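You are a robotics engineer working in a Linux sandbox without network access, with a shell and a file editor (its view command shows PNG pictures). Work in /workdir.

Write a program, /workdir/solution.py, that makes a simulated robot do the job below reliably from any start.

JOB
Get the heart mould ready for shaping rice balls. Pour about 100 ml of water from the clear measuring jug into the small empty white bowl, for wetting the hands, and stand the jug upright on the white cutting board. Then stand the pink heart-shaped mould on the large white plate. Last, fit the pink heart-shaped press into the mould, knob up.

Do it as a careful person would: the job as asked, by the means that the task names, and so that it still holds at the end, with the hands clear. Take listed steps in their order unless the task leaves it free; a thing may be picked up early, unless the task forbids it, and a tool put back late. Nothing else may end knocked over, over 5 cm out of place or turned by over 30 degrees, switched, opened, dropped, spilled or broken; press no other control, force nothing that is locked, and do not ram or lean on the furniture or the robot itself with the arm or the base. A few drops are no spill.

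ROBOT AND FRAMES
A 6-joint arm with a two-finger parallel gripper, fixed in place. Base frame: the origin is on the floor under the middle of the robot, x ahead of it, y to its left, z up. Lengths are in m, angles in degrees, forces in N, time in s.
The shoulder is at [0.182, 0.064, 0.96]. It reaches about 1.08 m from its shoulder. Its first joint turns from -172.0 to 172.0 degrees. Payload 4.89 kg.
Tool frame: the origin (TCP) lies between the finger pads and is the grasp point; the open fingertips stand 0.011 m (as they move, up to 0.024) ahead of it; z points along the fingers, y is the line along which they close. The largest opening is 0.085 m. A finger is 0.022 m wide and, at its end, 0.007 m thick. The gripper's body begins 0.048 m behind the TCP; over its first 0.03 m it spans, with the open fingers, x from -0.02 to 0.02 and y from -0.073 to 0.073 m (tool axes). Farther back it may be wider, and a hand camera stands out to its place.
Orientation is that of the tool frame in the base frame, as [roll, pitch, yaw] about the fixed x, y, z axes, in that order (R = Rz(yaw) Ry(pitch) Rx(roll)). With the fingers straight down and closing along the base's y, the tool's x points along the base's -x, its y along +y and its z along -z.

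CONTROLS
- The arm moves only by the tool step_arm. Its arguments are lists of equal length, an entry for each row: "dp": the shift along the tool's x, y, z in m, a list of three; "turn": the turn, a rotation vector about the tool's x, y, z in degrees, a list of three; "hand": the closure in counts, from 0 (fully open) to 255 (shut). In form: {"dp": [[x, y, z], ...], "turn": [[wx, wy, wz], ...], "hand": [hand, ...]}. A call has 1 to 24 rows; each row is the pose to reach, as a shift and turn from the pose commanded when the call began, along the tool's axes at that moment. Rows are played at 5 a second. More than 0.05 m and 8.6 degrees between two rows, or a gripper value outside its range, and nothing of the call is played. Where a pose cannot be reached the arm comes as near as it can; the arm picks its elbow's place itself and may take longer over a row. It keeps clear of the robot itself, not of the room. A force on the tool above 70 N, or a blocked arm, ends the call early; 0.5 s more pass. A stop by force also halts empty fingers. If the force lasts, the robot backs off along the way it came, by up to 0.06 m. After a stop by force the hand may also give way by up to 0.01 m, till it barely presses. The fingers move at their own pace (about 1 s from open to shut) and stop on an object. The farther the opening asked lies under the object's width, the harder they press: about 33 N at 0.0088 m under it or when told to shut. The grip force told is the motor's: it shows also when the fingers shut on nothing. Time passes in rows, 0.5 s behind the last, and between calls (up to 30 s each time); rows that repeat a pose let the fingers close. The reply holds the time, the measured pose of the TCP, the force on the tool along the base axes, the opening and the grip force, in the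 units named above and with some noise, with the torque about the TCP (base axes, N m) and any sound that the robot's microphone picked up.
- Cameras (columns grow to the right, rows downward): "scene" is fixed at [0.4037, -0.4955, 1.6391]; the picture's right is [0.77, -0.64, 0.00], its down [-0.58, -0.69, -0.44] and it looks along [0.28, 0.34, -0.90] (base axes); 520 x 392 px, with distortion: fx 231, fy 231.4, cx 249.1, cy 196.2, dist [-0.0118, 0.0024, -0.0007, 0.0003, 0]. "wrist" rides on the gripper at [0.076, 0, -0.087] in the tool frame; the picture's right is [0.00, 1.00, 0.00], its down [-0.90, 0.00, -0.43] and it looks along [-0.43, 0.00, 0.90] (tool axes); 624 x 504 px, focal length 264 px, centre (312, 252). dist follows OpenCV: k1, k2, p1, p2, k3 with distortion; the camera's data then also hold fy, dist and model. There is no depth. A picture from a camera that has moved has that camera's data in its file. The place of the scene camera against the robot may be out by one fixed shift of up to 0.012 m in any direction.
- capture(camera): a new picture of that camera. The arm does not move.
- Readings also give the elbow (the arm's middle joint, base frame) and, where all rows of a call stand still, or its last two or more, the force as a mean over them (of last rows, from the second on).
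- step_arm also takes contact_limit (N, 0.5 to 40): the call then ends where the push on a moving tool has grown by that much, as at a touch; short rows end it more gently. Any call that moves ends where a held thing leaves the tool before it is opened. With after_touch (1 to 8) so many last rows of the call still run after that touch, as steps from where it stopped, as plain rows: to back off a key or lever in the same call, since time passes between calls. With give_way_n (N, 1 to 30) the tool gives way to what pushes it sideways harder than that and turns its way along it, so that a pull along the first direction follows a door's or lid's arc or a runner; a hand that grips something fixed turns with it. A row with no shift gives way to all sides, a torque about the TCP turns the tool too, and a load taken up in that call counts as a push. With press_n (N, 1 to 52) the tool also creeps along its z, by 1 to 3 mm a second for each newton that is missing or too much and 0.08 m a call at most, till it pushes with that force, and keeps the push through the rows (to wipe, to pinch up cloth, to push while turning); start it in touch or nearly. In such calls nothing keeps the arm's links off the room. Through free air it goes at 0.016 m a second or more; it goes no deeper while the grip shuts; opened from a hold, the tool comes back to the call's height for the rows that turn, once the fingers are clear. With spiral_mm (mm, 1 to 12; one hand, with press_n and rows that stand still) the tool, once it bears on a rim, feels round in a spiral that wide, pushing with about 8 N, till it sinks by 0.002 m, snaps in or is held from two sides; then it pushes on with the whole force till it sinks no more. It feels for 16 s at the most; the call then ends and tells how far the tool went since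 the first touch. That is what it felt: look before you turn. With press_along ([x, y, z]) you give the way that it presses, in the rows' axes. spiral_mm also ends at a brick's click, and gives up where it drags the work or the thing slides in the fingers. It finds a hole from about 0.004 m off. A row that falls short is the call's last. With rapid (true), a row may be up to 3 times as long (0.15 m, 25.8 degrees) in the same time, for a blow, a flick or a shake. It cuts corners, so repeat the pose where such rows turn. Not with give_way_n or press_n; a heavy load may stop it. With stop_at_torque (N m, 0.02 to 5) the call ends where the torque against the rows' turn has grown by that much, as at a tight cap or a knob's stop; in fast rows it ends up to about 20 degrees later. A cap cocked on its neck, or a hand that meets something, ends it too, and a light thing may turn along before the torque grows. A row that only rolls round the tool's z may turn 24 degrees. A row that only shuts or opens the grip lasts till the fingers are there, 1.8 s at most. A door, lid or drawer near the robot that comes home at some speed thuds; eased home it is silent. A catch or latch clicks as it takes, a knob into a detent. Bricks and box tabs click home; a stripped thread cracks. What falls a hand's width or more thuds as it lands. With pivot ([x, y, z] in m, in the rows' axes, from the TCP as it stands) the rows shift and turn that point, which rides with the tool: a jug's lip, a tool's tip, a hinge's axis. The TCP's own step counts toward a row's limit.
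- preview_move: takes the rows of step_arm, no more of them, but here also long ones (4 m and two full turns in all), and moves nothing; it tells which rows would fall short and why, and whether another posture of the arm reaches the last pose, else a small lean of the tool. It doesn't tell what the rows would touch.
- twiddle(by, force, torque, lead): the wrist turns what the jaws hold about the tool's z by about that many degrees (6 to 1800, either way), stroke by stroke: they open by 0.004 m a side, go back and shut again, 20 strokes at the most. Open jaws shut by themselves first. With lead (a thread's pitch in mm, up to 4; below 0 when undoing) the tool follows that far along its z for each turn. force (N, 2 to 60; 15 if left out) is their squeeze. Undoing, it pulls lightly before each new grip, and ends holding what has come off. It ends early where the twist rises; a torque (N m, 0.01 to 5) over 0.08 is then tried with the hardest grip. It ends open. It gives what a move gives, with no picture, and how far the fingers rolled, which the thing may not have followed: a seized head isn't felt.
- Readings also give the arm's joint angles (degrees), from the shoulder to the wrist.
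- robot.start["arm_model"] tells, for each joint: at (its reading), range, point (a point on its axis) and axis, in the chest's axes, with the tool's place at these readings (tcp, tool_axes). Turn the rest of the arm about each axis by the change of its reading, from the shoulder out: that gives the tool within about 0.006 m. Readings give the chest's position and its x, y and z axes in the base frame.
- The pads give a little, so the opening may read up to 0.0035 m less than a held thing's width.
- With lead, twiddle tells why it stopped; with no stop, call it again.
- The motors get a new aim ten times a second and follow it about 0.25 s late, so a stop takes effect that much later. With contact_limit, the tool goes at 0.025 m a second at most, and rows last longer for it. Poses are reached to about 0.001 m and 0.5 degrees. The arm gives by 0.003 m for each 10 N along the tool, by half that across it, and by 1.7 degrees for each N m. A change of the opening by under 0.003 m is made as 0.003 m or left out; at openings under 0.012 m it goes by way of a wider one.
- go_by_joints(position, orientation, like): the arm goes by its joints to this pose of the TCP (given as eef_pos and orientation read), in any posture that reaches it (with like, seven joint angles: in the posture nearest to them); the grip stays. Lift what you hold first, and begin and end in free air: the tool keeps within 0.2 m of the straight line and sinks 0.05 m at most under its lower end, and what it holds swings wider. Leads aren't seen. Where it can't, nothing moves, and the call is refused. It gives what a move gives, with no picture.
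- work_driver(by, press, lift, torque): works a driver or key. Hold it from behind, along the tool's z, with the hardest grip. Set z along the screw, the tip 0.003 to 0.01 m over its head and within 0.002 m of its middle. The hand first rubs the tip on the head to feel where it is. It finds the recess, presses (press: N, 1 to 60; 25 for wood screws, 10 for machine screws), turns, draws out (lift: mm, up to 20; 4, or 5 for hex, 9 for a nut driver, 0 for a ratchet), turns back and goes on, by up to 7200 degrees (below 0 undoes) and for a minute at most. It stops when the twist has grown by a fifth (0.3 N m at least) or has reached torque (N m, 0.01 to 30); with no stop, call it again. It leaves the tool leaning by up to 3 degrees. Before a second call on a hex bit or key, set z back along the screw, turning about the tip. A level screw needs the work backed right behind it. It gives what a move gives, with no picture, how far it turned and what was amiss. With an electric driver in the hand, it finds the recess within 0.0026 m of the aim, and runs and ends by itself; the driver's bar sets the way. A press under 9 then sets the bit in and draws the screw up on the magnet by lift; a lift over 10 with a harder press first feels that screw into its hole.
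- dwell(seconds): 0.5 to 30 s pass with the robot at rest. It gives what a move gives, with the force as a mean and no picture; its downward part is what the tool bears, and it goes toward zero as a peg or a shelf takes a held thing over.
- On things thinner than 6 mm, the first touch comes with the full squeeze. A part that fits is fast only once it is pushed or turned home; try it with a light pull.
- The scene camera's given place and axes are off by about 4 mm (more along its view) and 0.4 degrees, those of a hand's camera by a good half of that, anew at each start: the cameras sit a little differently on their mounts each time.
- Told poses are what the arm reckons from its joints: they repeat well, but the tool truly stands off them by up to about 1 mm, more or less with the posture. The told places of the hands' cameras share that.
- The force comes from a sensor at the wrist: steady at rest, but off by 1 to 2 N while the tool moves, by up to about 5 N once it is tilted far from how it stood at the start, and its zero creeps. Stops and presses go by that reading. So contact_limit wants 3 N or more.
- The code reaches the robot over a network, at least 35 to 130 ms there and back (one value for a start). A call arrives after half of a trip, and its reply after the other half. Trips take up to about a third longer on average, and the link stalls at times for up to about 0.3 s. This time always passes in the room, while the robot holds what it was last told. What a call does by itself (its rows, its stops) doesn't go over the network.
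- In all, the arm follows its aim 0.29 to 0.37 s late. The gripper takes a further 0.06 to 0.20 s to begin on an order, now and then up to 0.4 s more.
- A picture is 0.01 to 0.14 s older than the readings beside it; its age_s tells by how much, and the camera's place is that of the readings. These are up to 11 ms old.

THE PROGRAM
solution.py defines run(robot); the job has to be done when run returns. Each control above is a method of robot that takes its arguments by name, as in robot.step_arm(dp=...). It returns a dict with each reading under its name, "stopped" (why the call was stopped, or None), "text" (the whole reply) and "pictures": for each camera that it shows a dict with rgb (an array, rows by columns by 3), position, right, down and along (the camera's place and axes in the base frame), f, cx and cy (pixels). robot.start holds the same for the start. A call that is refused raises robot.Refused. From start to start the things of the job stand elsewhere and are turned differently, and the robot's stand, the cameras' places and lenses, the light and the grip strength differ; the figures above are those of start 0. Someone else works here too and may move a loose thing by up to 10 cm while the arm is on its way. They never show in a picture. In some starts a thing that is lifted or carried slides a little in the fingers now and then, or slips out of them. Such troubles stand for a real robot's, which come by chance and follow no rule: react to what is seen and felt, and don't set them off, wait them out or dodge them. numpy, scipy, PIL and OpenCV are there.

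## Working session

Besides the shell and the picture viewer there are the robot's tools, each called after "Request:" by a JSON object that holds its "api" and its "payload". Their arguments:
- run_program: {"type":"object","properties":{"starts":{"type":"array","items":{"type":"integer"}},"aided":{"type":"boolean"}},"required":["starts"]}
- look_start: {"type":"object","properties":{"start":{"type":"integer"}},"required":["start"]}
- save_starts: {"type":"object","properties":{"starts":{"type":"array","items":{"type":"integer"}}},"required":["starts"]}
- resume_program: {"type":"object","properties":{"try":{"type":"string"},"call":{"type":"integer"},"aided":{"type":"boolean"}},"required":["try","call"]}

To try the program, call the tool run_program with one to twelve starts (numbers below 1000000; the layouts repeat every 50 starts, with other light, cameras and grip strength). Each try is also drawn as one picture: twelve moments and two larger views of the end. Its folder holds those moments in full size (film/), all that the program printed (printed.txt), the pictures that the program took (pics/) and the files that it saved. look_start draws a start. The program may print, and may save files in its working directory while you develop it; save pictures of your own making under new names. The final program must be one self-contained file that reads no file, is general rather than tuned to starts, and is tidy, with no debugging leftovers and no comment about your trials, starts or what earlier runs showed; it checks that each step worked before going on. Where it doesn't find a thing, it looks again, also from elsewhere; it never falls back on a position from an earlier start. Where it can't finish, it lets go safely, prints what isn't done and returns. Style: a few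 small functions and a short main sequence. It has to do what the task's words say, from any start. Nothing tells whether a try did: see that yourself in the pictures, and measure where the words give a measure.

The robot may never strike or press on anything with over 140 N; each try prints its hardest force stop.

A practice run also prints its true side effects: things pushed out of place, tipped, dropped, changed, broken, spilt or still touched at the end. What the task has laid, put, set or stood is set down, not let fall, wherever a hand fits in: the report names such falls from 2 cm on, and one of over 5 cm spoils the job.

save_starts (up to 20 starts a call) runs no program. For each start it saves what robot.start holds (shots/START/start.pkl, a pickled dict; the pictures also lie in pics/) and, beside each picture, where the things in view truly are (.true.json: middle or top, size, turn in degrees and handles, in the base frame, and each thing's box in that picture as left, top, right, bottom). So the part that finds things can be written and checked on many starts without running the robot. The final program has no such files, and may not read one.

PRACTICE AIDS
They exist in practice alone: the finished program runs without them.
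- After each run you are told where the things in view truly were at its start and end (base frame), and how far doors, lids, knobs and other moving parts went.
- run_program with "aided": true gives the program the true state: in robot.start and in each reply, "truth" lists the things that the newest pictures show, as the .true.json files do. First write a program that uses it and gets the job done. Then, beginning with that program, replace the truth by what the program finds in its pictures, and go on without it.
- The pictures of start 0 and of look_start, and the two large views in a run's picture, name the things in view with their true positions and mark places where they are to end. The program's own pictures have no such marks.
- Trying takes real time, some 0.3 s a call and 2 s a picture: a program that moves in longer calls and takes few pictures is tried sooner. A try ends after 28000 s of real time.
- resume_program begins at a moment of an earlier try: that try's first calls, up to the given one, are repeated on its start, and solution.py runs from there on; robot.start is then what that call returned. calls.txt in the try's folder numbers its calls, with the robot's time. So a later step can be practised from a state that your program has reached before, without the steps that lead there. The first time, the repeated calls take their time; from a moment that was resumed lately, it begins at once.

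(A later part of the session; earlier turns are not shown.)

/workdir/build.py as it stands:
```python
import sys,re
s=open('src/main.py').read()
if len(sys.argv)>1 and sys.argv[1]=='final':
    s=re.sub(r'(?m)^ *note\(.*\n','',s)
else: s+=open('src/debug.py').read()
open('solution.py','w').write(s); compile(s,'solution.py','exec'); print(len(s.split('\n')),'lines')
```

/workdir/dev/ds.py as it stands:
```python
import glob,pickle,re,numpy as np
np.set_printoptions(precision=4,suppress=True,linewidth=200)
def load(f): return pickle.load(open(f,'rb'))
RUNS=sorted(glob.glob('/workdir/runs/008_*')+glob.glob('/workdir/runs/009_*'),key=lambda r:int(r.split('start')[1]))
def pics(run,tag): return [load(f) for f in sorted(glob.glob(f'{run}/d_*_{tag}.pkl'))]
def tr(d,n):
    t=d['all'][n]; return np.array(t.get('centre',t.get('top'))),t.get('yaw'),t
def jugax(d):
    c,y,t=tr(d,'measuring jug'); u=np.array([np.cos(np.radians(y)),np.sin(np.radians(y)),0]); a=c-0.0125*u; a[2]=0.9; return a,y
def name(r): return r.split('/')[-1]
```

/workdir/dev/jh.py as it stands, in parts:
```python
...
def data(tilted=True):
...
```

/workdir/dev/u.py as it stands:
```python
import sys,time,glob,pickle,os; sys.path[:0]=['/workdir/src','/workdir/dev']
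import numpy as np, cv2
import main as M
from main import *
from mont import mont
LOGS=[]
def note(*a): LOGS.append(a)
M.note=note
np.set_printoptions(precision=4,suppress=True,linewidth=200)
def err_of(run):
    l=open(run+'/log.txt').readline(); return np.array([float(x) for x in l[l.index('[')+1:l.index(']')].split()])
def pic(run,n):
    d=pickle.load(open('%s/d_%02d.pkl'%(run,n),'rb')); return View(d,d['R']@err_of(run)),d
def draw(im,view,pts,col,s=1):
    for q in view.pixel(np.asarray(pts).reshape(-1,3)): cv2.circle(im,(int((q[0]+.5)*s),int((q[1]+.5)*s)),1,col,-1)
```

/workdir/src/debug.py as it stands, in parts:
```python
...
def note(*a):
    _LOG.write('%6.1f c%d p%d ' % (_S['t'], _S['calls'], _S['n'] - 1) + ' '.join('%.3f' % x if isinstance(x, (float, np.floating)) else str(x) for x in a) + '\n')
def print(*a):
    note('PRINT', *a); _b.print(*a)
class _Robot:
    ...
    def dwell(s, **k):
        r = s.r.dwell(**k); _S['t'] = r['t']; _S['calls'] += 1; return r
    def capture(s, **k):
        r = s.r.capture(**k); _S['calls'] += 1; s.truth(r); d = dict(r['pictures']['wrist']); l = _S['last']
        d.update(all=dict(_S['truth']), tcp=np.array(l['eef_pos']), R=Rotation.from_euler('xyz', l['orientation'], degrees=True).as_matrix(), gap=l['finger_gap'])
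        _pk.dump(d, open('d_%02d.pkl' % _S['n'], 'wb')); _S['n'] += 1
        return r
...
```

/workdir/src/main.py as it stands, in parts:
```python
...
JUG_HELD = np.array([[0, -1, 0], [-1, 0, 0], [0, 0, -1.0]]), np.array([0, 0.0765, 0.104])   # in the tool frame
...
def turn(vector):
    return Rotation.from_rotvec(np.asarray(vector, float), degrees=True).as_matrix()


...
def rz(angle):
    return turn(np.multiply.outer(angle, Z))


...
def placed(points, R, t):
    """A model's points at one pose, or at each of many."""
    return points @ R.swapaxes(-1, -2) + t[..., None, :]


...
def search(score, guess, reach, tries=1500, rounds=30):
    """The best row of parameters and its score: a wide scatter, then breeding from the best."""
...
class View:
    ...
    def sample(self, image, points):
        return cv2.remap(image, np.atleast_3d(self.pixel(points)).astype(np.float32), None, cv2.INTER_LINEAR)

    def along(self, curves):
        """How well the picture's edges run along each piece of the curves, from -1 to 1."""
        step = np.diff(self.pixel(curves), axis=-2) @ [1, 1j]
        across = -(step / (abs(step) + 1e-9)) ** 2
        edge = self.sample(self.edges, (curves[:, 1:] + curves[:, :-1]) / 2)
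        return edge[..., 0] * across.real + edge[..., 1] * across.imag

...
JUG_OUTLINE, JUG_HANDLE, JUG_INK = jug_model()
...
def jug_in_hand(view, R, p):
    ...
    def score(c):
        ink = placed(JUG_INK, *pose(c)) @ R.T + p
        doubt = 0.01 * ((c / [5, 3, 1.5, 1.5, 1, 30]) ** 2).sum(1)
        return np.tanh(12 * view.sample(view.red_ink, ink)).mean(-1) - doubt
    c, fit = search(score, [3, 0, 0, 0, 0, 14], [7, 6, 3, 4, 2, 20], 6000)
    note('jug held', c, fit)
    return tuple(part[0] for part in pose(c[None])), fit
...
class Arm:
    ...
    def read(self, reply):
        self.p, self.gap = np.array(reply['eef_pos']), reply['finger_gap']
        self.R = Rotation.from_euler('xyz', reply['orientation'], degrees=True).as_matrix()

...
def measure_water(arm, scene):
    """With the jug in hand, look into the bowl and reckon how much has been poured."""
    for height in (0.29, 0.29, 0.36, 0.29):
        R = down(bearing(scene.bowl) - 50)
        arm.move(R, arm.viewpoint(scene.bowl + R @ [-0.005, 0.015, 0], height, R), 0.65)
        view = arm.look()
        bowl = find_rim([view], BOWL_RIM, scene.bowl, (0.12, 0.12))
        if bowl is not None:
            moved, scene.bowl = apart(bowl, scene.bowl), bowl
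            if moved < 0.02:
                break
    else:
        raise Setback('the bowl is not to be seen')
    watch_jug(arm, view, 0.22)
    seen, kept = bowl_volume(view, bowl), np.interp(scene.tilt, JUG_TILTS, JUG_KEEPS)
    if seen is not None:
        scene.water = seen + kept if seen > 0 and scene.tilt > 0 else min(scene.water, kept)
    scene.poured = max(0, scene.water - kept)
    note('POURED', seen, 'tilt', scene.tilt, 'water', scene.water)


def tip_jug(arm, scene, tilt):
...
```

View /tmp/o.png

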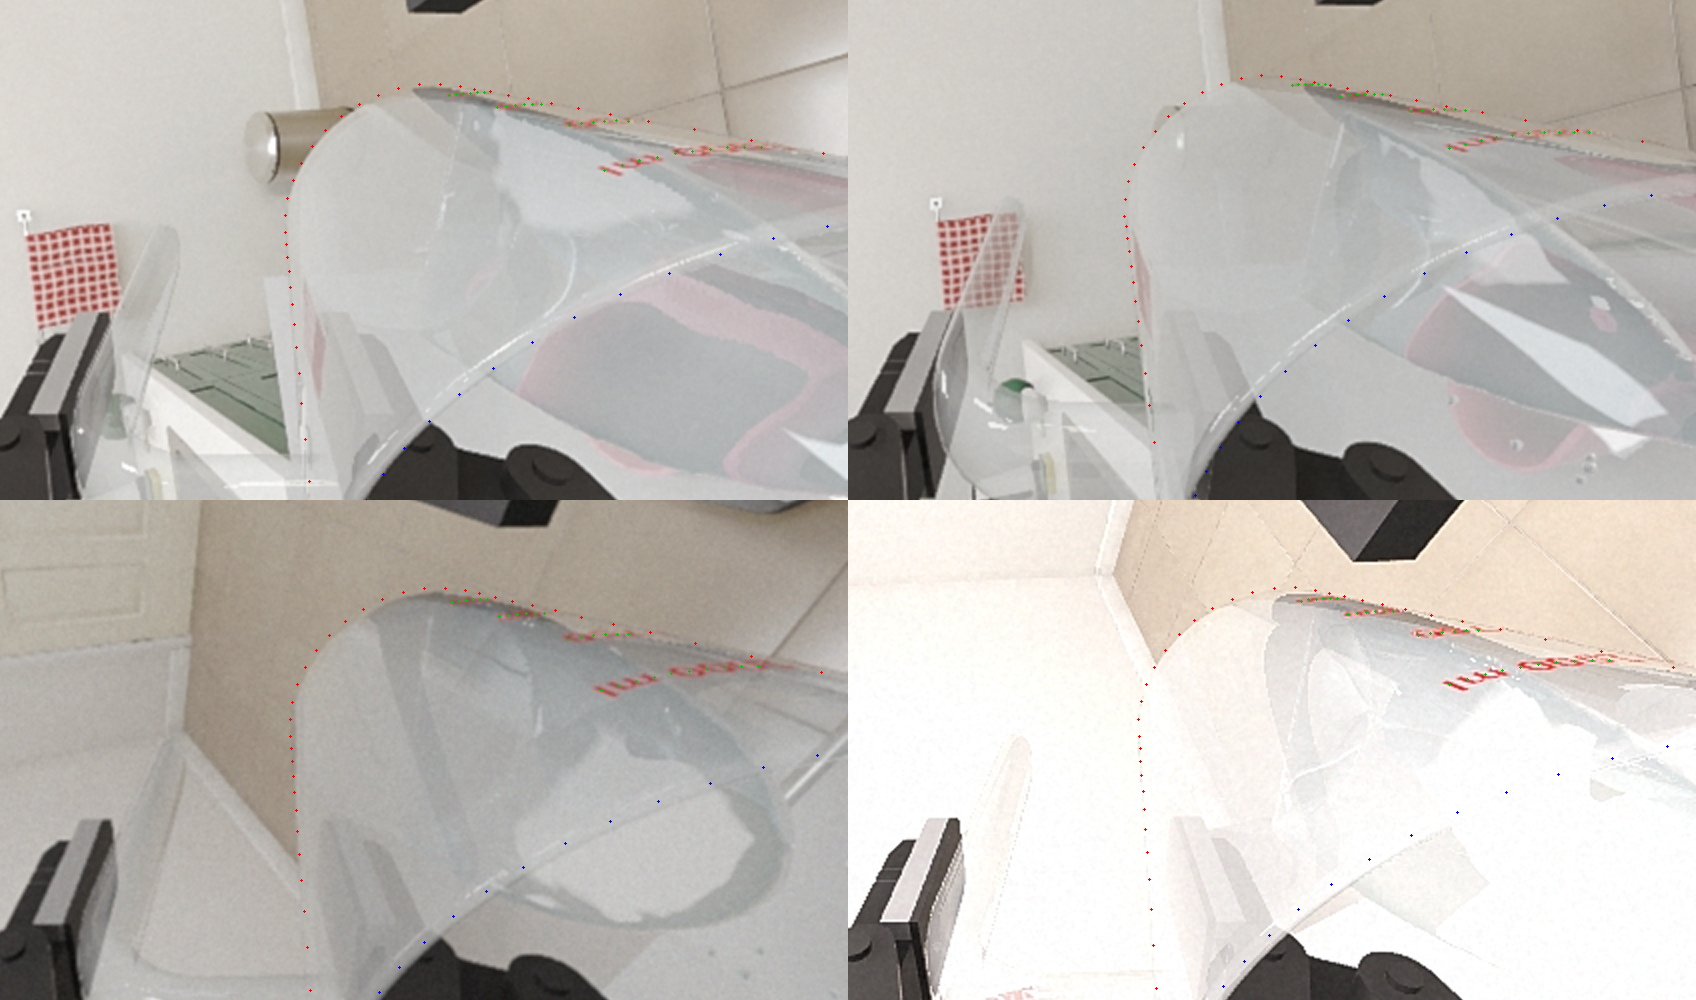

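```bash
cd /workdir && cat > dev/jh2.py <<'E'
from jh import *
def wall(angle,z,r0): return rz(angle)[:,:,0]*(r0+0.066*z[:,None])+z[:,None]*Z
def sil(r0,z0=0): return wall(np.r_[np.full(12,9.5),np.linspace(9.5,-99,14)[1:-1],np.full(12,-99)],np.r_[np.linspace(.12,z0,12),np.full(12,z0),np.linspace(z0,.12,12)],r0)
def variant(view,R,p,ws,SIL,wr=0,tries=12000):
    def pose(c):
        sag=turn(c[:,:3]); return sag@JUG_HELD[0], sag@JUG_HELD[1]+c[:,3:]/1000
    def score(c):
        a,b=pose(c); ink=placed(JUG_INK,a,b)@R.T+p
        doubt=0.01*((c/[5,3,4,4,1,30])**2).sum(1)
        s=np.tanh(12*view.sample(view.red_ink,ink)).mean(-1)-doubt
        if ws: s=s+ws*view.along(placed(SIL,a,b)@R.T+p).mean(-1)
        if wr: s=s+wr*view.along(placed(JUG_OUTLINE[16:34],a,b)@R.T+p).mean(-1)
        return s
    c,fit=search(score,[2,0,0,0,0,14],[7,6,9,8,2,20],tries,45)
    return tuple(x[0] for x in pose(c[None])),fit,c
if __name__=='__main__':
    D=[x for x in data() if 'start55' not in x[0]]; print(len(D))
    for ws,r0,z0,wr in ((0,0.05,0,0),(1,0.0503,0,0),(1,0.0497,0,0),(1,0.049,0,0),(1,0.0497,0.002,0),(2,0.0497,0.002,0),(1,0.0497,0.002,0.4)):
        E=[];F=[];G=[];t0=time.time();out=''
        for f,v,d in D:
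            t=d['all']['measuring jug']
            (Rh,ph),fit,c=variant(v,d['R'],d['tcp'],ws,sil(r0,z0),wr)
            Rj=d['R']@Rh; e=np.degrees(np.arccos(Rj[2,2]))-t['tilt']; E.append(e); F.append(fit)
            G.append(1000*(Rh@[0.0125,0,0.0725]+ph-d['R'].T@(np.array(t['centre'])-d['tcp'])))
            if '016_start14' in f: out+=' %.1f'%e
        print(ws,r0,z0,wr,'mean %.2f sd %.2f max %.2f'%(np.mean(E),np.std(E),abs(E-np.mean(E)).max()),'fit %.2f min %.2f'%(np.mean(F),min(F)),out,np.mean(G,0).round(1),np.std(G,0).round(1))
E
OMP_NUM_THREADS=1 python dev/jh2.py
```

```text
63
0 0.05 0 0 mean 0.33 sd 0.48 max 1.86 fit 0.86 min 0.59  0.6 0.2 0.3 -1.5 0.6 0.6 [-0.4  2.7  1.8] [0.9 0.5 1.1]
1 0.0503 0 0 mean -0.20 sd 0.50 max 1.42 fit 1.54 min 1.21  0.3 -0.1 -0.5 -0.1 -0.7 -0.3 [-0.5  3.1  2.3] [1.  0.6 1.8]
1 0.0497 0 0 mean -0.11 sd 0.50 max 1.75 fit 1.56 min 1.24  1.0 0.5 -0.4 -0.6 0.5 -0.3 [-0.4  2.7  2. ] [1.  0.7 1.7]
1 0.049 0 0 mean 0.01 sd 0.58 max 1.56 fit 1.55 min 1.25  0.9 0.5 0.2 1.1 0.4 -0.4 [-0.2  2.2  2. ] [1.1 0.7 2. ]
1 0.0497 0.002 0 mean 0.07 sd 0.54 max 1.73 fit 1.56 min 1.24  1.1 0.6 -0.0 -0.2 0.8 0.2 [-0.4  2.7  2.4] [1.  0.7 1.9]
2 0.0497 0.002 0 mean -0.01 sd 0.61 max 1.93 fit 2.28 min 1.88  1.1 -0.3 0.1 -0.2 -0.7 -0.4 [-0.4  2.7  2.7] [1.1 0.8 2.2]
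1 0.0497 0.002 0.4 mean 0.03 sd 0.62 max 1.83 fit 1.69 min 1.45  1.1 0.6 -0.3 -0.7 -0.6 0.2 [-0.4  2.7  2.5] [1.  0.7 2. ]
```

```bash
cd /workdir && cat > dev/jh3.py <<'E'
from jh2 import *
def variant(view,R,p,ws,SIL,gain=12,dy=1,stage=1,rounds=60):
    def pose(c):
        sag=turn(c[:,:3]); return sag@JUG_HELD[0], sag@JUG_HELD[1]+c[:,3:]/1000
    def score(c):
        a,b=pose(c); ink=placed(JUG_INK,a,b)@R.T+p
        doubt=0.01*((c/[5,3,4,4,dy,30])**2).sum(1)
        s=np.tanh(gain*view.sample(view.red_ink,ink)).mean(-1)-doubt
        if ws: s=s+ws*view.along(placed(SIL,a,b)@R.T+p).mean(-1)
        return s
    c,fit=search(score,[2,0,0,0,0,14],[7,6,9,8,2,20],12000,rounds)
    if stage>1: c,fit=search(score,c,[2,2,3,3,1,5],3000,rounds)
    return tuple(x[0] for x in pose(c[None])),fit,c
if __name__=='__main__':
    D=[x for x in data() if 'start55' not in x[0]]; print(len(D))
    for ws,r0,gain,dy,stage in ((0,0.05,12,1,2),(0.5,0.05,12,1,1),(0.5,0.05,12,1,2),(0.5,0.05,6,1,2),(0.5,0.05,12,0.4,2),(0.3,0.05,12,0.4,2),(1,0.05,12,0.4,2)):
        E=[];F=[];G=[];t0=time.time();out=''
        for f,v,d in D:
            t=d['all']['measuring jug']
            (Rh,ph),fit,c=variant(v,d['R'],d['tcp'],ws,sil(r0,0.001),gain,dy,stage)
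            Rj=d['R']@Rh; e=np.degrees(np.arccos(Rj[2,2]))-t['tilt']; E.append(e); F.append(fit)
            if '016_start14' in f: out+=' %.1f'%e
        print(ws,r0,gain,dy,stage,'mean %.2f sd %.2f max %.2f'%(np.mean(E),np.std(E),abs(E-np.mean(E)).max()),'fit %.2f min %.2f'%(np.mean(F),min(F)),out,'%.2fs'%((time.time()-t0)/len(D)))
E
OMP_NUM_THREADS=1 python dev/jh3.py
```

```text
63
0 0.05 12 1 2 mean 0.35 sd 0.40 max 0.97 fit 0.86 min 0.60  0.7 0.3 0.3 0.2 0.7 0.5 0.07s
0.5 0.05 12 1 1 mean 0.06 sd 0.45 max 0.95 fit 1.20 min 0.92  1.0 0.1 0.2 -0.2 0.5 -0.2 0.13s
0.5 0.05 12 1 2 mean 0.04 sd 0.46 max 1.01 fit 1.20 min 0.92  1.1 0.1 -0.2 -0.1 0.4 -0.2 0.20s
0.5 0.05 6 1 2 mean -0.01 sd 0.46 max 0.96 fit 0.97 min 0.69  0.9 0.1 -0.2 -0.4 0.2 -0.4 0.19s
0.5 0.05 12 0.4 2 mean 0.02 sd 0.48 max 1.11 fit 1.20 min 0.92  1.1 0.1 -0.1 -0.5 0.2 -0.2 0.19s
0.3 0.05 12 0.4 2 mean 0.09 sd 0.46 max 1.19 fit 1.06 min 0.81  1.0 0.1 0.2 -0.3 0.4 -0.1 0.20s
1 0.05 12 0.4 2 mean -0.06 sd 0.53 max 1.21 fit 1.55 min 1.21  1.1 0.1 -0.4 -0.5 0.1 -0.4 0.19s
```

```bash
cd /workdir && python - <<'E'
s=open('src/main.py').read()
s=s.replace("""        doubt = 0.01 * ((c / [5, 3, 1.5, 1.5, 1, 30]) ** 2).sum(1)
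        return np.tanh(12 * view.sample(view.red_ink, ink)).mean(-1) - doubt
    c, fit = search(score, [3, 0, 0, 0, 0, 14], [7, 6, 3, 4, 2, 20], 6000)
""","""        doubt = 0.01 * ((c / [5, 3, 4, 4, 1, 30]) ** 2).sum(1)
        return np.tanh(12 * view.sample(view.red_ink, ink)).mean(-1) - doubt
    c, _ = search(score, [2, 0, 0, 0, 0, 14], [7, 6, 9, 8, 2, 20], 12000, 60)
    c, fit = search(score, c, [2, 2, 3, 3, 1, 5], 3000, 60)
""")
s=s.replace("""    note('POURED', seen, 'tilt', scene.tilt, 'water', scene.water)
""","""    note('POURED', seen, 'tilt', scene.tilt, 'water', scene.water)
    note('WEIGHT', [arm.robot.dwell(seconds=1.5)['wrist_force'] for _ in range(2)][1])
""")
open('src/main.py','w').write(s)
d=open('src/debug.py').read()
d=d.replace("""        _pk.dump(d,""","""        j = _S['truth'].get('measuring jug')
        if j and j.get('tilt', 0) > 40: note('  true tilt', j['tilt'])
        _pk.dump(d,""")
open('src/debug.py','w').write(d)
E
python build.py
```

```text
969 lines
```

Request:
{"api": "run_program", "payload": {"starts": [2,3,5,7,8,10,11,14,18,26,55,57], "aided": true}}

```text
start 2: the program ran to its end; ended at 198 s after 105 calls; force stops 0; side effects: none; picture: runs/017_start2/film.png
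truly, at the start (base frame, m): measuring jug middle [0.512, -0.317, 0.972], turned -100.0 degrees; small rice bowl middle [0.483, -0.138, 0.93], turned -96.0 degrees; board top [0.765, 0.03, 0.911], turned -89.0 degrees; heart rice mould middle [0.429, 0.108, 0.918], turned 154.0 degrees; serving plate top [0.727, -0.388, 0.906], turned 177.0 degrees; heart rice press middle [0.394, 0.223, 0.928], turned 91.0 degrees; heart mould top [0.429, 0.107, 0.9], turned 154.0 degrees
truly, at the end (base frame, m): measuring jug middle [0.764, 0.012, 0.983], turned -90.0 degrees; small rice bowl middle [0.483, -0.138, 0.93], turned -96.0 degrees; heart rice mould middle [0.726, -0.388, 0.924], turned 102.0 degrees; serving plate top [0.727, -0.388, 0.906], turned 177.0 degrees; heart rice press middle [0.727, -0.387, 0.934], turned 103.0 degrees; heart mould top [0.726, -0.388, 0.906], turned 102.0 degrees; serving plate middle [0.727, -0.388, 0.91], turned 177.0 degrees; lunch box lid middle [0.997, -0.365, 0.967], turned to -0.0 degrees (shut 0.0, open 105.0); lunch box middle [1.0, -0.365, 0.921], turned -86.0 degrees; right unit drawer middle [0.577, -0.25, 0.78], slid to 0.0 (shut 0.0, open 0.475)
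truly, parts that move: right unit drawer slides from 0 (shut) to 475 (open) mm: 0 at the start, 0 to 0 on the way, 0 at the end; lunch box catch turns from 0 (shut) to 100 (open) degrees: 0 at the start, 0 to 0 on the way, 0 at the end; right middle cupboard door turns from 0 (shut) to 108 (open) degrees: 0 at the start, 0 to 0 on the way, 0 at the end; lunch box lid turns from 0 (shut) to 105 (open) degrees: -0 at the start, -0 to -0 on the way, -0 at the end
stand_mould: it has moved, or something is in the way
Done, with about 103 ml in the bowl.

start 3: the program ran to its end; ended at 176 s after 95 calls; force stops 0; side effects: none; picture: runs/017_start3/film.png
truly, at the start (base frame, m): measuring jug middle [0.438, -0.346, 0.972], turned 104.0 degrees; small rice bowl middle [0.466, -0.056, 0.93], turned -116.0 degrees; board top [0.765, 0.08, 0.911], turned -89.0 degrees; heart rice mould middle [0.476, 0.158, 0.918], turned 91.0 degrees; serving plate top [0.694, -0.241, 0.906], turned -8.0 degrees; heart rice press middle [0.442, 0.264, 0.928], turned -108.0 degrees; heart mould top [0.475, 0.158, 0.9], turned 91.0 degrees
truly, at the end (base frame, m): measuring jug middle [0.768, 0.064, 0.983], turned -90.0 degrees; small rice bowl middle [0.466, -0.056, 0.93], turned -116.0 degrees; board top [0.765, 0.08, 0.911], turned -89.0 degrees; heart rice mould middle [0.694, -0.242, 0.924], turned 27.0 degrees; serving plate top [0.694, -0.241, 0.906], turned -8.0 degrees; heart rice press middle [0.694, -0.241, 0.934], turned 27.0 degrees; heart mould top [0.694, -0.241, 0.906], turned 27.0 degrees; serving plate middle [0.694, -0.241, 0.91], turned -8.0 degrees; lunch box catch middle [0.923, -0.321, 0.944], turned to 0.0 degrees (shut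 0.0, open 100.0); dip dish middle [0.88, -0.195, 0.913], turned -90.0 degrees; lunch box lid middle [0.997, -0.315, 0.967], turned to -0.0 degrees (shut 0.0, open 105.0); lunch box middle [1.0, -0.315, 0.921], turned -86.0 degrees; nori strip middle [0.998, -0.135, 0.905], its own corners [[0.95, -0.119, 0.904], [0.95, -0.152, 0.904], [1.045, -0.152, 0.904], [1.045, -0.119, 0.904]], 100% lying open; nori strip middle [1.0, -0.085, 0.905], its own corners [[0.954, -0.065, 0.904], [0.951, -0.097, 0.904], [1.046, -0.106, 0.904], [1.049, -0.073, 0.904]], 100% lying open; nori tray middle [1.0, -0.085, 0.906], turned -93.0 degrees; nori strip middle [1.002, -0.035, 0.905], its own corners [[0.955, -0.018, 0.904], [0.954, -0.051, 0.904], [1.049, -0.053, 0.904], [1.05, -0.02, 0.904]], 100% lying open
truly, parts that move: lunch box catch turns from 0 (shut) to 100 (open) degrees: 0 at the start, 0 to 0 on the way, 0 at the end; lunch box lid turns from 0 (shut) to 105 (open) degrees: -0 at the start, -0 to -0 on the way, -0 at the end
Done, with about 107 ml in the bowl.

start 5: the program ran to its end; ended at 314 s after 177 calls; force stops 0; side effects: jug tipped; spilled 86 ml or g; jug was dropped, not set down; something was spilt; picture: runs/017_start5/film.png
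truly, at the start (base frame, m): measuring jug middle [0.408, -0.252, 0.972], turned -104.0 degrees; small rice bowl middle [0.394, -0.025, 0.93], turned 20.0 degrees; board top [0.765, 0.08, 0.911], turned -88.0 degrees; heart rice mould middle [0.488, 0.208, 0.918], turned -25.0 degrees; serving plate top [0.654, -0.341, 0.906], turned 54.0 degrees; heart rice press middle [0.526, 0.376, 0.928], turned -81.0 degrees; heart mould top [0.488, 0.209, 0.9], turned -25.0 degrees; triangle rice press middle [0.687, 0.36, 0.928], turned -90.0 degrees
truly, at the end (base frame, m): measuring jug middle [0.31, -0.139, 0.051], turned -46.0 degrees; small rice bowl middle [0.394, -0.025, 0.93], turned 21.0 degrees; board top [0.765, 0.08, 0.911], turned -88.0 degrees; heart rice mould middle [0.488, 0.208, 0.918], turned -25.0 degrees; serving plate top [0.654, -0.341, 0.906], turned 54.0 degrees; heart rice press middle [0.526, 0.376, 0.928], turned -81.0 degrees; heart mould top [0.488, 0.209, 0.9], turned -25.0 degrees; serving plate middle [0.654, -0.341, 0.91], turned 54.0 degrees; dip dish middle [0.88, -0.195, 0.913], turned -90.0 degrees; lunch box catch middle [0.923, -0.32, 0.944], turned to 0.0 degrees (shut 0.0, open 100.0)
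truly, parts that move: right unit drawer slides from 0 (shut) to 475 (open) mm: 0 at the start, 0 to 0 on the way, 0 at the end; lunch box catch turns from 0 (shut) to 100 (open) degrees: 0 at the start, 0 to 0 on the way, 0 at the end
pour_water: what was held slipped
pour_water: the jug is not to be seen
pour_water: the jug is not to be seen
pour_water: the jug is not to be seen
pour_water: the jug is not to be seen
pour_water: the jug is not to be seen
pour_water: the jug is not to be seen
pour_water: the jug is not to be seen
Not done: the water in the bowl, the jug on the board, the mould on the plate, the press in the mould

start 7: the program ran to its end; ended at 183 s after 95 calls; force stops 0; side effects: none; picture: runs/017_start7/film.png
truly, at the start (base frame, m): measuring jug middle [0.457, -0.427, 0.972], turned 1.0 degrees; small rice bowl middle [0.486, -0.164, 0.93], turned 103.0 degrees; board top [0.815, 0.03, 0.911], turned -88.0 degrees; heart rice mould middle [0.6, -0.017, 0.918], turned -99.0 degrees; serving plate top [0.705, -0.312, 0.906], turned -97.0 degrees; heart rice press middle [0.577, 0.279, 0.928], turned -28.0 degrees; heart mould top [0.601, -0.017, 0.9], turned -99.0 degrees
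truly, at the end (base frame, m): measuring jug middle [0.814, 0.013, 0.983], turned -89.0 degrees; small rice bowl middle [0.486, -0.164, 0.93], turned 103.0 degrees; board top [0.815, 0.03, 0.911], turned -88.0 degrees; heart rice mould middle [0.705, -0.311, 0.924], turned -73.0 degrees; serving plate top [0.705, -0.312, 0.906], turned -97.0 degrees; heart rice press middle [0.705, -0.312, 0.934], turned -73.0 degrees; heart mould top [0.705, -0.311, 0.906], turned -73.0 degrees; serving plate middle [0.705, -0.312, 0.91], turned -97.0 degrees; lunch box catch middle [0.973, -0.37, 0.944], turned to 0.0 degrees (shut 0.0, open 100.0); dip dish middle [0.93, -0.245, 0.913], turned -90.0 degrees; lunch box lid middle [1.047, -0.365, 0.967], turned to -0.0 degrees (shut 0.0, open 105.0); lunch box middle [1.05, -0.365, 0.921], turned -86.0 degrees; right unit drawer middle [0.627, -0.25, 0.78], slid to 0.0 (shut 0.0, open 0.475); nori strip middle [1.048, -0.185, 0.905], its own corners [[1.0, -0.169, 0.904], [1.0, -0.201, 0.904], [1.095, -0.201, 0.904], [1.095, -0.169, 0.904]], 100% lying open; nori strip middle [1.05, -0.135, 0.905], its own corners [[1.004, -0.114, 0.904], [1.001, -0.147, 0.904], [1.096, -0.156, 0.904], [1.099, -0.123, 0.904]], 100% lying open; nori tray middle [1.05, -0.135, 0.906], turned -93.0 degrees
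truly, parts that move: right unit drawer slides from 0 (shut) to 475 (open) mm: 0 at the start, 0 to 0 on the way, 0 at the end; lunch box catch turns from 0 (shut) to 100 (open) degrees: 0 at the start, 0 to 0 on the way, 0 at the end; lunch box lid turns from 0 (shut) to 105 (open) degrees: -0 at the start, -0 to -0 on the way, -0 at the end
Done, with about 100 ml in the bowl.

start 8: the program ran to its end; ended at 182 s after 94 calls; force stops 0; side effects: none; picture: runs/017_start8/film.png
truly, at the start (base frame, m): measuring jug middle [0.496, -0.322, 0.972], turned -137.0 degrees; small rice bowl middle [0.563, -0.052, 0.93], turned -28.0 degrees; board top [0.815, 0.08, 0.911], turned -89.0 degrees; heart rice mould middle [0.45, 0.314, 0.918], turned 113.0 degrees; serving plate top [0.755, -0.361, 0.906], turned 179.0 degrees; heart rice press middle [0.593, 0.312, 0.928], turned -43.0 degrees; heart mould top [0.449, 0.314, 0.9], turned 113.0 degrees
truly, at the end (base frame, m): measuring jug middle [0.817, 0.064, 0.983], turned -89.0 degrees; small rice bowl middle [0.563, -0.052, 0.93], turned -28.0 degrees; board top [0.815, 0.08, 0.911], turned -89.0 degrees; heart rice mould middle [0.756, -0.361, 0.924], turned 20.0 degrees; heart rice press middle [0.756, -0.362, 0.934], turned 20.0 degrees; serving plate middle [0.755, -0.361, 0.91], turned 179.0 degrees; right unit drawer middle [0.627, -0.2, 0.78], slid to 0.0 (shut 0.0, open 0.475)
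truly, parts that move: right unit drawer slides from 0 (shut) to 475 (open) mm: 0 at the start, 0 to 0 on the way, 0 at the end; lunch box catch turns from 0 (shut) to 100 (open) degrees: 0 at the start, 0 to 0 on the way, 0 at the end; right middle cupboard door turns from 0 (shut) to 108 (open) degrees: 0 at the start, 0 to 0 on the way, 0 at the end; lunch box lid turns from 0 (shut) to 105 (open) degrees: -0 at the start, -0 to -0 on the way, -0 at the end
Done, with about 101 ml in the bowl.

start 10: the program ran to its end; ended at 221 s after 110 calls; force stops 0; side effects: none; picture: runs/017_start10/film.png
truly, at the start (base frame, m): measuring jug middle [0.472, -0.324, 0.972], turned 45.0 degrees; small rice bowl middle [0.478, 0.065, 0.93], turned -174.0 degrees; board top [0.765, 0.13, 0.911], turned -89.0 degrees; heart rice mould middle [0.406, 0.415, 0.918], turned 53.0 degrees; serving plate top [0.719, -0.326, 0.907], turned -91.0 degrees; heart rice press middle [0.53, 0.336, 0.928], turned -69.0 degrees; heart mould top [0.405, 0.416, 0.9], turned 53.0 degrees; triangle rice press middle [0.687, 0.41, 0.928], turned -90.0 degrees
truly, at the end (base frame, m): measuring jug middle [0.766, 0.116, 0.983], turned -90.0 degrees; small rice bowl middle [0.478, 0.065, 0.93], turned -174.0 degrees; board top [0.765, 0.13, 0.911], turned -89.0 degrees; heart rice mould middle [0.72, -0.326, 0.925], turned 20.0 degrees; serving plate top [0.719, -0.326, 0.907], turned -91.0 degrees; heart rice press middle [0.719, -0.325, 0.935], turned 20.0 degrees; heart mould top [0.719, -0.325, 0.907], turned 20.0 degrees; serving plate middle [0.719, -0.326, 0.911], turned -91.0 degrees; lunch box catch middle [0.923, -0.271, 0.944], turned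 to 0.0 degrees (shut 0.0, open 100.0); lunch box lid middle [0.997, -0.265, 0.967], turned to -0.0 degrees (shut 0.0, open 105.0); lunch box middle [1.0, -0.265, 0.921], turned -86.0 degrees; dip dish middle [0.88, -0.145, 0.913], turned -90.0 degrees; nori strip middle [0.998, -0.085, 0.905], its own corners [[0.95, -0.069, 0.904], [0.95, -0.102, 0.904], [1.045, -0.102, 0.904], [1.045, -0.069, 0.904]], 100% lying open; nori strip middle [1.0, -0.035, 0.905], its own corners [[0.954, -0.015, 0.904], [0.951, -0.047, 0.904], [1.046, -0.056, 0.904], [1.049, -0.023, 0.904]], 100% lying open; nori tray middle [1.0, -0.035, 0.906], turned -93.0 degrees; right unit drawer middle [0.577, -0.15, 0.78], slid to 0.0 (shut 0.0, open 0.475)
truly, parts that move: right unit drawer slides from 0 (shut) to 475 (open) mm: 0 at the start, 0 to 0 on the way, 0 at the end; lunch box catch turns from 0 (shut) to 100 (open) degrees: 0 at the start, 0 to 0 on the way, 0 at the end; right middle cupboard door turns from 0 (shut) to 108 (open) degrees: 0 at the start, 0 to 0 on the way, 0 at the end; lunch box lid turns from 0 (shut) to 105 (open) degrees: -0 at the start, -0 to -0 on the way, -0 at the end
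Done, with about 112 ml in the bowl.

start 11: the program ran to its end; ended at 205 s after 106 calls; force stops 0; side effects: none; picture: runs/017_start11/film.png
truly, at the start (base frame, m): measuring jug middle [0.446, -0.312, 0.972], turned -105.0 degrees; small rice bowl middle [0.5, 0.058, 0.93], turned -125.0 degrees; board top [0.815, 0.13, 0.911], turned -88.0 degrees; heart rice mould middle [0.436, 0.32, 0.918], turned 75.0 degrees; serving plate top [0.777, -0.198, 0.906], turned 2.0 degrees; heart rice press middle [0.564, 0.409, 0.928], turned -136.0 degrees; heart mould top [0.435, 0.32, 0.9], turned 75.0 degrees
truly, at the end (base frame, m): measuring jug middle [0.817, 0.114, 0.983], turned -97.0 degrees; small rice bowl middle [0.5, 0.058, 0.93], turned -125.0 degrees; heart rice mould middle [0.779, -0.197, 0.924], turned 31.0 degrees; serving plate top [0.777, -0.198, 0.906], turned 2.0 degrees; heart rice press middle [0.778, -0.196, 0.934], turned 31.0 degrees; heart mould top [0.778, -0.196, 0.906], turned 31.0 degrees; serving plate middle [0.777, -0.198, 0.91], turned 2.0 degrees; lunch box catch middle [0.973, -0.27, 0.944], turned to 0.0 degrees (shut 0.0, open 100.0); dip dish middle [0.93, -0.145, 0.913], turned -90.0 degrees; lunch box lid middle [1.047, -0.265, 0.967], turned to -0.0 degrees (shut 0.0, open 105.0); lunch box middle [1.05, -0.265, 0.921], turned -86.0 degrees; nori strip middle [1.048, -0.085, 0.905], its own corners [[1.0, -0.069, 0.904], [1.0, -0.101, 0.904], [1.095, -0.101, 0.904], [1.095, -0.069, 0.904]], 100% lying open; nori strip middle [1.05, -0.035, 0.905], its own corners [[1.004, -0.014, 0.904], [1.001, -0.047, 0.904], [1.096, -0.056, 0.904], [1.099, -0.023, 0.904]], 100% lying open; nori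 tray middle [1.05, -0.035, 0.906], turned -93.0 degrees; right unit drawer middle [0.627, -0.15, 0.78], slid to 0.0 (shut 0.0, open 0.475); nori strip middle [1.052, 0.015, 0.905], its own corners [[1.005, 0.032, 0.904], [1.004, -0.001, 0.904], [1.099, -0.002, 0.904], [1.1, 0.031, 0.904]], 100% lying open
truly, parts that move: right unit drawer slides from 0 (shut) to 475 (open) mm: 0 at the start, 0 to 0 on the way, 0 at the end; right middle cupboard door turns from 0 (shut) to 108 (open) degrees: 0 at the start, 0 to 0 on the way, 0 at the end; lunch box catch turns from 0 (shut) to 100 (open) degrees: 0 at the start, 0 to 0 on the way, 0 at the end; lunch box lid turns from 0 (shut) to 105 (open) degrees: -0 at the start, -0 to -0 on the way, -0 at the end
Done, with about 116 ml in the bowl.

start 14: the program ran to its end; ended at 182 s after 96 calls; force stops 0; side effects: none; picture: runs/017_start14/film.png
truly, at the start (base frame, m): measuring jug middle [0.504, -0.2, 0.972], turned 67.0 degrees; small rice bowl middle [0.434, 0.154, 0.93], turned 90.0 degrees; board top [0.815, 0.13, 0.911], turned -89.0 degrees; heart rice mould middle [0.429, 0.03, 0.918], turned -169.0 degrees; serving plate top [0.755, -0.261, 0.906], turned 2.0 degrees; heart rice press middle [0.535, 0.43, 0.928], turned -83.0 degrees; heart mould top [0.429, 0.029, 0.9], turned -169.0 degrees
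truly, at the end (base frame, m): small rice bowl middle [0.434, 0.154, 0.93], turned 90.0 degrees; heart rice mould middle [0.753, -0.259, 0.924], turned 112.0 degrees; serving plate top [0.755, -0.261, 0.906], turned 2.0 degrees; heart rice press middle [0.753, -0.258, 0.934], turned 112.0 degrees; heart mould top [0.752, -0.26, 0.906], turned 112.0 degrees; serving plate middle [0.755, -0.261, 0.91], turned 2.0 degrees; lunch box catch middle [0.973, -0.271, 0.944], turned to 0.0 degrees (shut 0.0, open 100.0); lunch box lid middle [1.047, -0.265, 0.967], turned to -0.0 degrees (shut 0.0, open 105.0); dip dish middle [0.93, -0.145, 0.913], turned -90.0 degrees; lunch box middle [1.05, -0.265, 0.921], turned -86.0 degrees; nori strip middle [1.048, -0.085, 0.905], its own corners [[1.0, -0.069, 0.904], [1.0, -0.102, 0.904], [1.095, -0.102, 0.904], [1.095, -0.069, 0.904]], 100% lying open; nori strip middle [1.05, -0.035, 0.905], its own corners [[1.004, -0.015, 0.904], [1.001, -0.047, 0.904], [1.096, -0.056, 0.904], [1.099, -0.023, 0.904]], 100% lying open; nori tray middle [1.05, -0.035, 0.906], turned -93.0 degrees; right unit drawer middle [0.627, -0.15, 0.78], slid to 0.0 (shut 0.0, open 0.475); nori strip middle [1.052, 0.015, 0.905], its own corners [[1.005, 0.032, 0.904], [1.004, -0.001, 0.904], [1.099, -0.003, 0.904], [1.1, 0.03, 0.904]], 100% lying open
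truly, parts that move: right unit drawer slides from 0 (shut) to 475 (open) mm: 0 at the start, 0 to 0 on the way, 0 at the end; lunch box catch turns from 0 (shut) to 100 (open) degrees: 0 at the start, 0 to 0 on the way, 0 at the end; lunch box lid turns from 0 (shut) to 105 (open) degrees: -0 at the start, -0 to -0 on the way, -0 at the end
Done, with about 99 ml in the bowl.

start 18: the program ran to its end; ended at 222 s after 116 calls; force stops 0; side effects: none; picture: runs/017_start18/film.png
truly, at the start (base frame, m): measuring jug middle [0.506, -0.269, 0.972], turned 138.0 degrees; small rice bowl middle [0.508, -0.04, 0.93], turned -170.0 degrees; board top [0.815, 0.08, 0.911], turned -89.0 degrees; heart rice mould middle [0.509, 0.111, 0.918], turned 81.0 degrees; serving plate top [0.823, -0.355, 0.906], turned 91.0 degrees; heart rice press middle [0.594, 0.474, 0.928], turned -151.0 degrees; heart mould top [0.508, 0.111, 0.9], turned 81.0 degrees; white board middle [0.815, 0.08, 0.905], turned -89.0 degrees
truly, at the end (base frame, m): measuring jug middle [0.815, 0.065, 0.983], turned -93.0 degrees; small rice bowl middle [0.508, -0.04, 0.93], turned -170.0 degrees; heart rice mould middle [0.82, -0.36, 0.924], turned 22.0 degrees; serving plate top [0.823, -0.355, 0.906], turned 91.0 degrees; heart rice press middle [0.82, -0.36, 0.934], turned 22.0 degrees; heart mould top [0.82, -0.359, 0.906], turned 22.0 degrees; serving plate middle [0.823, -0.355, 0.91], turned 91.0 degrees; lunch box catch middle [0.973, -0.321, 0.944], turned to 0.0 degrees (shut 0.0, open 100.0); lunch box lid middle [1.047, -0.315, 0.967], turned to -0.0 degrees (shut 0.0, open 105.0); dip dish middle [0.93, -0.195, 0.913], turned -90.0 degrees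; lunch box middle [1.05, -0.315, 0.921], turned -86.0 degrees; right unit drawer middle [0.627, -0.2, 0.78], slid to 0.0 (shut 0.0, open 0.475)
truly, parts that move: right unit drawer slides from 0 (shut) to 475 (open) mm: 0 at the start, 0 to 0 on the way, 0 at the end; lunch box catch turns from 0 (shut) to 100 (open) degrees: 0 at the start, 0 to 0 on the way, 0 at the end; lunch box lid turns from 0 (shut) to 105 (open) degrees: -0 at the start, -0 to -0 on the way, -0 at the end
fit_press: the arm fell short
Done, with about 105 ml in the bowl.

start 26: the program ran to its end; ended at 203 s after 110 calls; force stops 0; side effects: none; picture: runs/017_start26/film.png
truly, at the start (base frame, m): measuring jug middle [0.526, -0.239, 0.972], turned 108.0 degrees; small rice bowl middle [0.423, 0.009, 0.93], turned 76.0 degrees; board top [0.765, 0.08, 0.911], turned -88.0 degrees; heart rice mould middle [0.467, 0.194, 0.918], turned 95.0 degrees; serving plate top [0.798, -0.367, 0.906], turned -99.0 degrees; heart rice press middle [0.397, 0.383, 0.928], turned 122.0 degrees; heart mould top [0.466, 0.194, 0.9], turned 95.0 degrees; triangle rice press middle [0.687, 0.36, 0.928], turned -90.0 degrees
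truly, at the end (base frame, m): small rice bowl middle [0.423, 0.009, 0.93], turned 76.0 degrees; heart rice mould middle [0.797, -0.368, 0.924], turned 21.0 degrees; serving plate top [0.798, -0.367, 0.906], turned -99.0 degrees; heart rice press middle [0.797, -0.367, 0.934], turned 22.0 degrees; heart mould top [0.797, -0.367, 0.906], turned 21.0 degrees; serving plate middle [0.798, -0.367, 0.91], turned -99.0 degrees; lunch box catch middle [0.923, -0.32, 0.944], turned to 0.0 degrees (shut 0.0, open 100.0); lunch box lid middle [0.997, -0.315, 0.967], turned to -0.0 degrees (shut 0.0, open 105.0); dip dish middle [0.88, -0.195, 0.913], turned -90.0 degrees; lunch box middle [1.0, -0.315, 0.921], turned -86.0 degrees; nori strip middle [0.998, -0.135, 0.905], its own corners [[0.95, -0.119, 0.904], [0.95, -0.151, 0.904], [1.045, -0.151, 0.904], [1.045, -0.119, 0.904]], 100% lying open; right unit drawer middle [0.577, -0.2, 0.78], slid to 0.0 (shut 0.0, open 0.475)
truly, parts that move: lunch box catch turns from 0 (shut) to 100 (open) degrees: 0 at the start, 0 to 0 on the way, 0 at the end; right unit drawer slides from 0 (shut) to 475 (open) mm: 0 at the start, 0 to 0 on the way, 0 at the end; lunch box lid turns from 0 (shut) to 105 (open) degrees: -0 at the start, -0 to -0 on the way, -0 at the end
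fit_press: it has moved, or something is in the way
Done, with about 102 ml in the bowl.

start 55: the program ran to its end; ended at 208 s after 118 calls; force stops 0; side effects: none; picture: runs/017_start55/film.png
truly, at the start (base frame, m): measuring jug middle [0.408, -0.252, 0.972], turned -104.0 degrees; small rice bowl middle [0.394, -0.025, 0.93], turned 20.0 degrees; board top [0.765, 0.08, 0.911], turned -88.0 degrees; heart rice mould middle [0.488, 0.208, 0.918], turned -25.0 degrees; serving plate top [0.654, -0.341, 0.906], turned 54.0 degrees; heart rice press middle [0.526, 0.376, 0.928], turned -81.0 degrees; heart mould top [0.488, 0.209, 0.9], turned -25.0 degrees; triangle rice press middle [0.687, 0.36, 0.928], turned -90.0 degrees
truly, at the end (base frame, m): measuring jug middle [0.764, 0.065, 0.983], turned -92.0 degrees; board top [0.765, 0.08, 0.911], turned -88.0 degrees; heart rice mould middle [0.655, -0.34, 0.924], turned -77.0 degrees; serving plate top [0.654, -0.341, 0.906], turned 54.0 degrees; heart rice press middle [0.655, -0.341, 0.934], turned -77.0 degrees; heart mould top [0.655, -0.34, 0.906], turned -77.0 degrees; serving plate middle [0.654, -0.341, 0.91], turned 54.0 degrees; dip dish middle [0.88, -0.195, 0.913], turned -90.0 degrees; lunch box lid middle [0.997, -0.315, 0.967], turned to -0.0 degrees (shut 0.0, open 105.0); lunch box middle [1.0, -0.315, 0.921], turned -86.0 degrees; right unit drawer middle [0.577, -0.2, 0.78], slid to 0.0 (shut 0.0, open 0.475); nori strip middle [0.998, -0.135, 0.905], its own corners [[0.95, -0.119, 0.904], [0.95, -0.151, 0.904], [1.045, -0.151, 0.904], [1.045, -0.119, 0.904]], 100% lying open
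truly, parts that move: right unit drawer slides from 0 (shut) to 475 (open) mm: 0 at the start, 0 to 0 on the way, 0 at the end; lunch box catch turns from 0 (shut) to 100 (open) degrees: 0 at the start, 0 to 0 on the way, 0 at the end; lunch box lid turns from 0 (shut) to 105 (open) degrees: -0 at the start, -0 to -0 on the way, -0 at the end
pour_water: what was held slipped
pour_water: what was held slipped
Done, with about 96 ml in the bowl.

start 57: the program ran to its end; ended at 175 s after 94 calls; force stops 0; side effects: none; picture: runs/017_start57/film.png
truly, at the start (base frame, m): measuring jug middle [0.457, -0.427, 0.972], turned 1.0 degrees; small rice bowl middle [0.486, -0.164, 0.93], turned 103.0 degrees; board top [0.815, 0.03, 0.911], turned -89.0 degrees; heart rice mould middle [0.6, -0.017, 0.918], turned -99.0 degrees; serving plate top [0.705, -0.312, 0.906], turned -97.0 degrees; heart rice press middle [0.577, 0.279, 0.928], turned -28.0 degrees; heart mould top [0.601, -0.017, 0.9], turned -99.0 degrees; serving plate middle [0.705, -0.312, 0.91], turned -97.0 degrees
truly, at the end (base frame, m): measuring jug middle [0.815, 0.013, 0.983], turned -89.0 degrees; small rice bowl middle [0.486, -0.164, 0.93], turned 103.0 degrees; board top [0.815, 0.03, 0.911], turned -89.0 degrees; heart rice mould middle [0.704, -0.312, 0.924], turned -72.0 degrees; serving plate top [0.705, -0.312, 0.906], turned -97.0 degrees; heart rice press middle [0.704, -0.313, 0.934], turned -72.0 degrees; heart mould top [0.705, -0.312, 0.906], turned -72.0 degrees; serving plate middle [0.705, -0.312, 0.91], turned -97.0 degrees; lunch box catch middle [0.973, -0.371, 0.944], turned to 0.0 degrees (shut 0.0, open 100.0); dip dish middle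 [0.93, -0.245, 0.913], turned -90.0 degrees; lunch box lid middle [1.047, -0.365, 0.967], turned to -0.0 degrees (shut 0.0, open 105.0); lunch box middle [1.05, -0.365, 0.921], turned -86.0 degrees; right unit drawer middle [0.627, -0.25, 0.78], slid to 0.0 (shut 0.0, open 0.475); nori strip middle [1.048, -0.185, 0.905], its own corners [[1.0, -0.169, 0.904], [1.0, -0.202, 0.904], [1.095, -0.202, 0.904], [1.095, -0.169, 0.904]], 100% lying open; nori strip middle [1.05, -0.135, 0.905], its own corners [[1.004, -0.115, 0.904], [1.001, -0.147, 0.904], [1.096, -0.156, 0.904], [1.099, -0.123, 0.904]], 100% lying open; nori tray middle [1.05, -0.135, 0.906], turned -93.0 degrees
truly, parts that move: right unit drawer slides from 0 (shut) to 475 (open) mm: 0 at the start, 0 to 0 on the way, 0 at the end; lunch box catch turns from 0 (shut) to 100 (open) degrees: 0 at the start, 0 to 0 on the way, 0 at the end; lunch box lid turns from 0 (shut) to 105 (open) degrees: -0 at the start, -0 to -0 on the way, -0 at the end
Done, with about 106 ml in the bowl.
```

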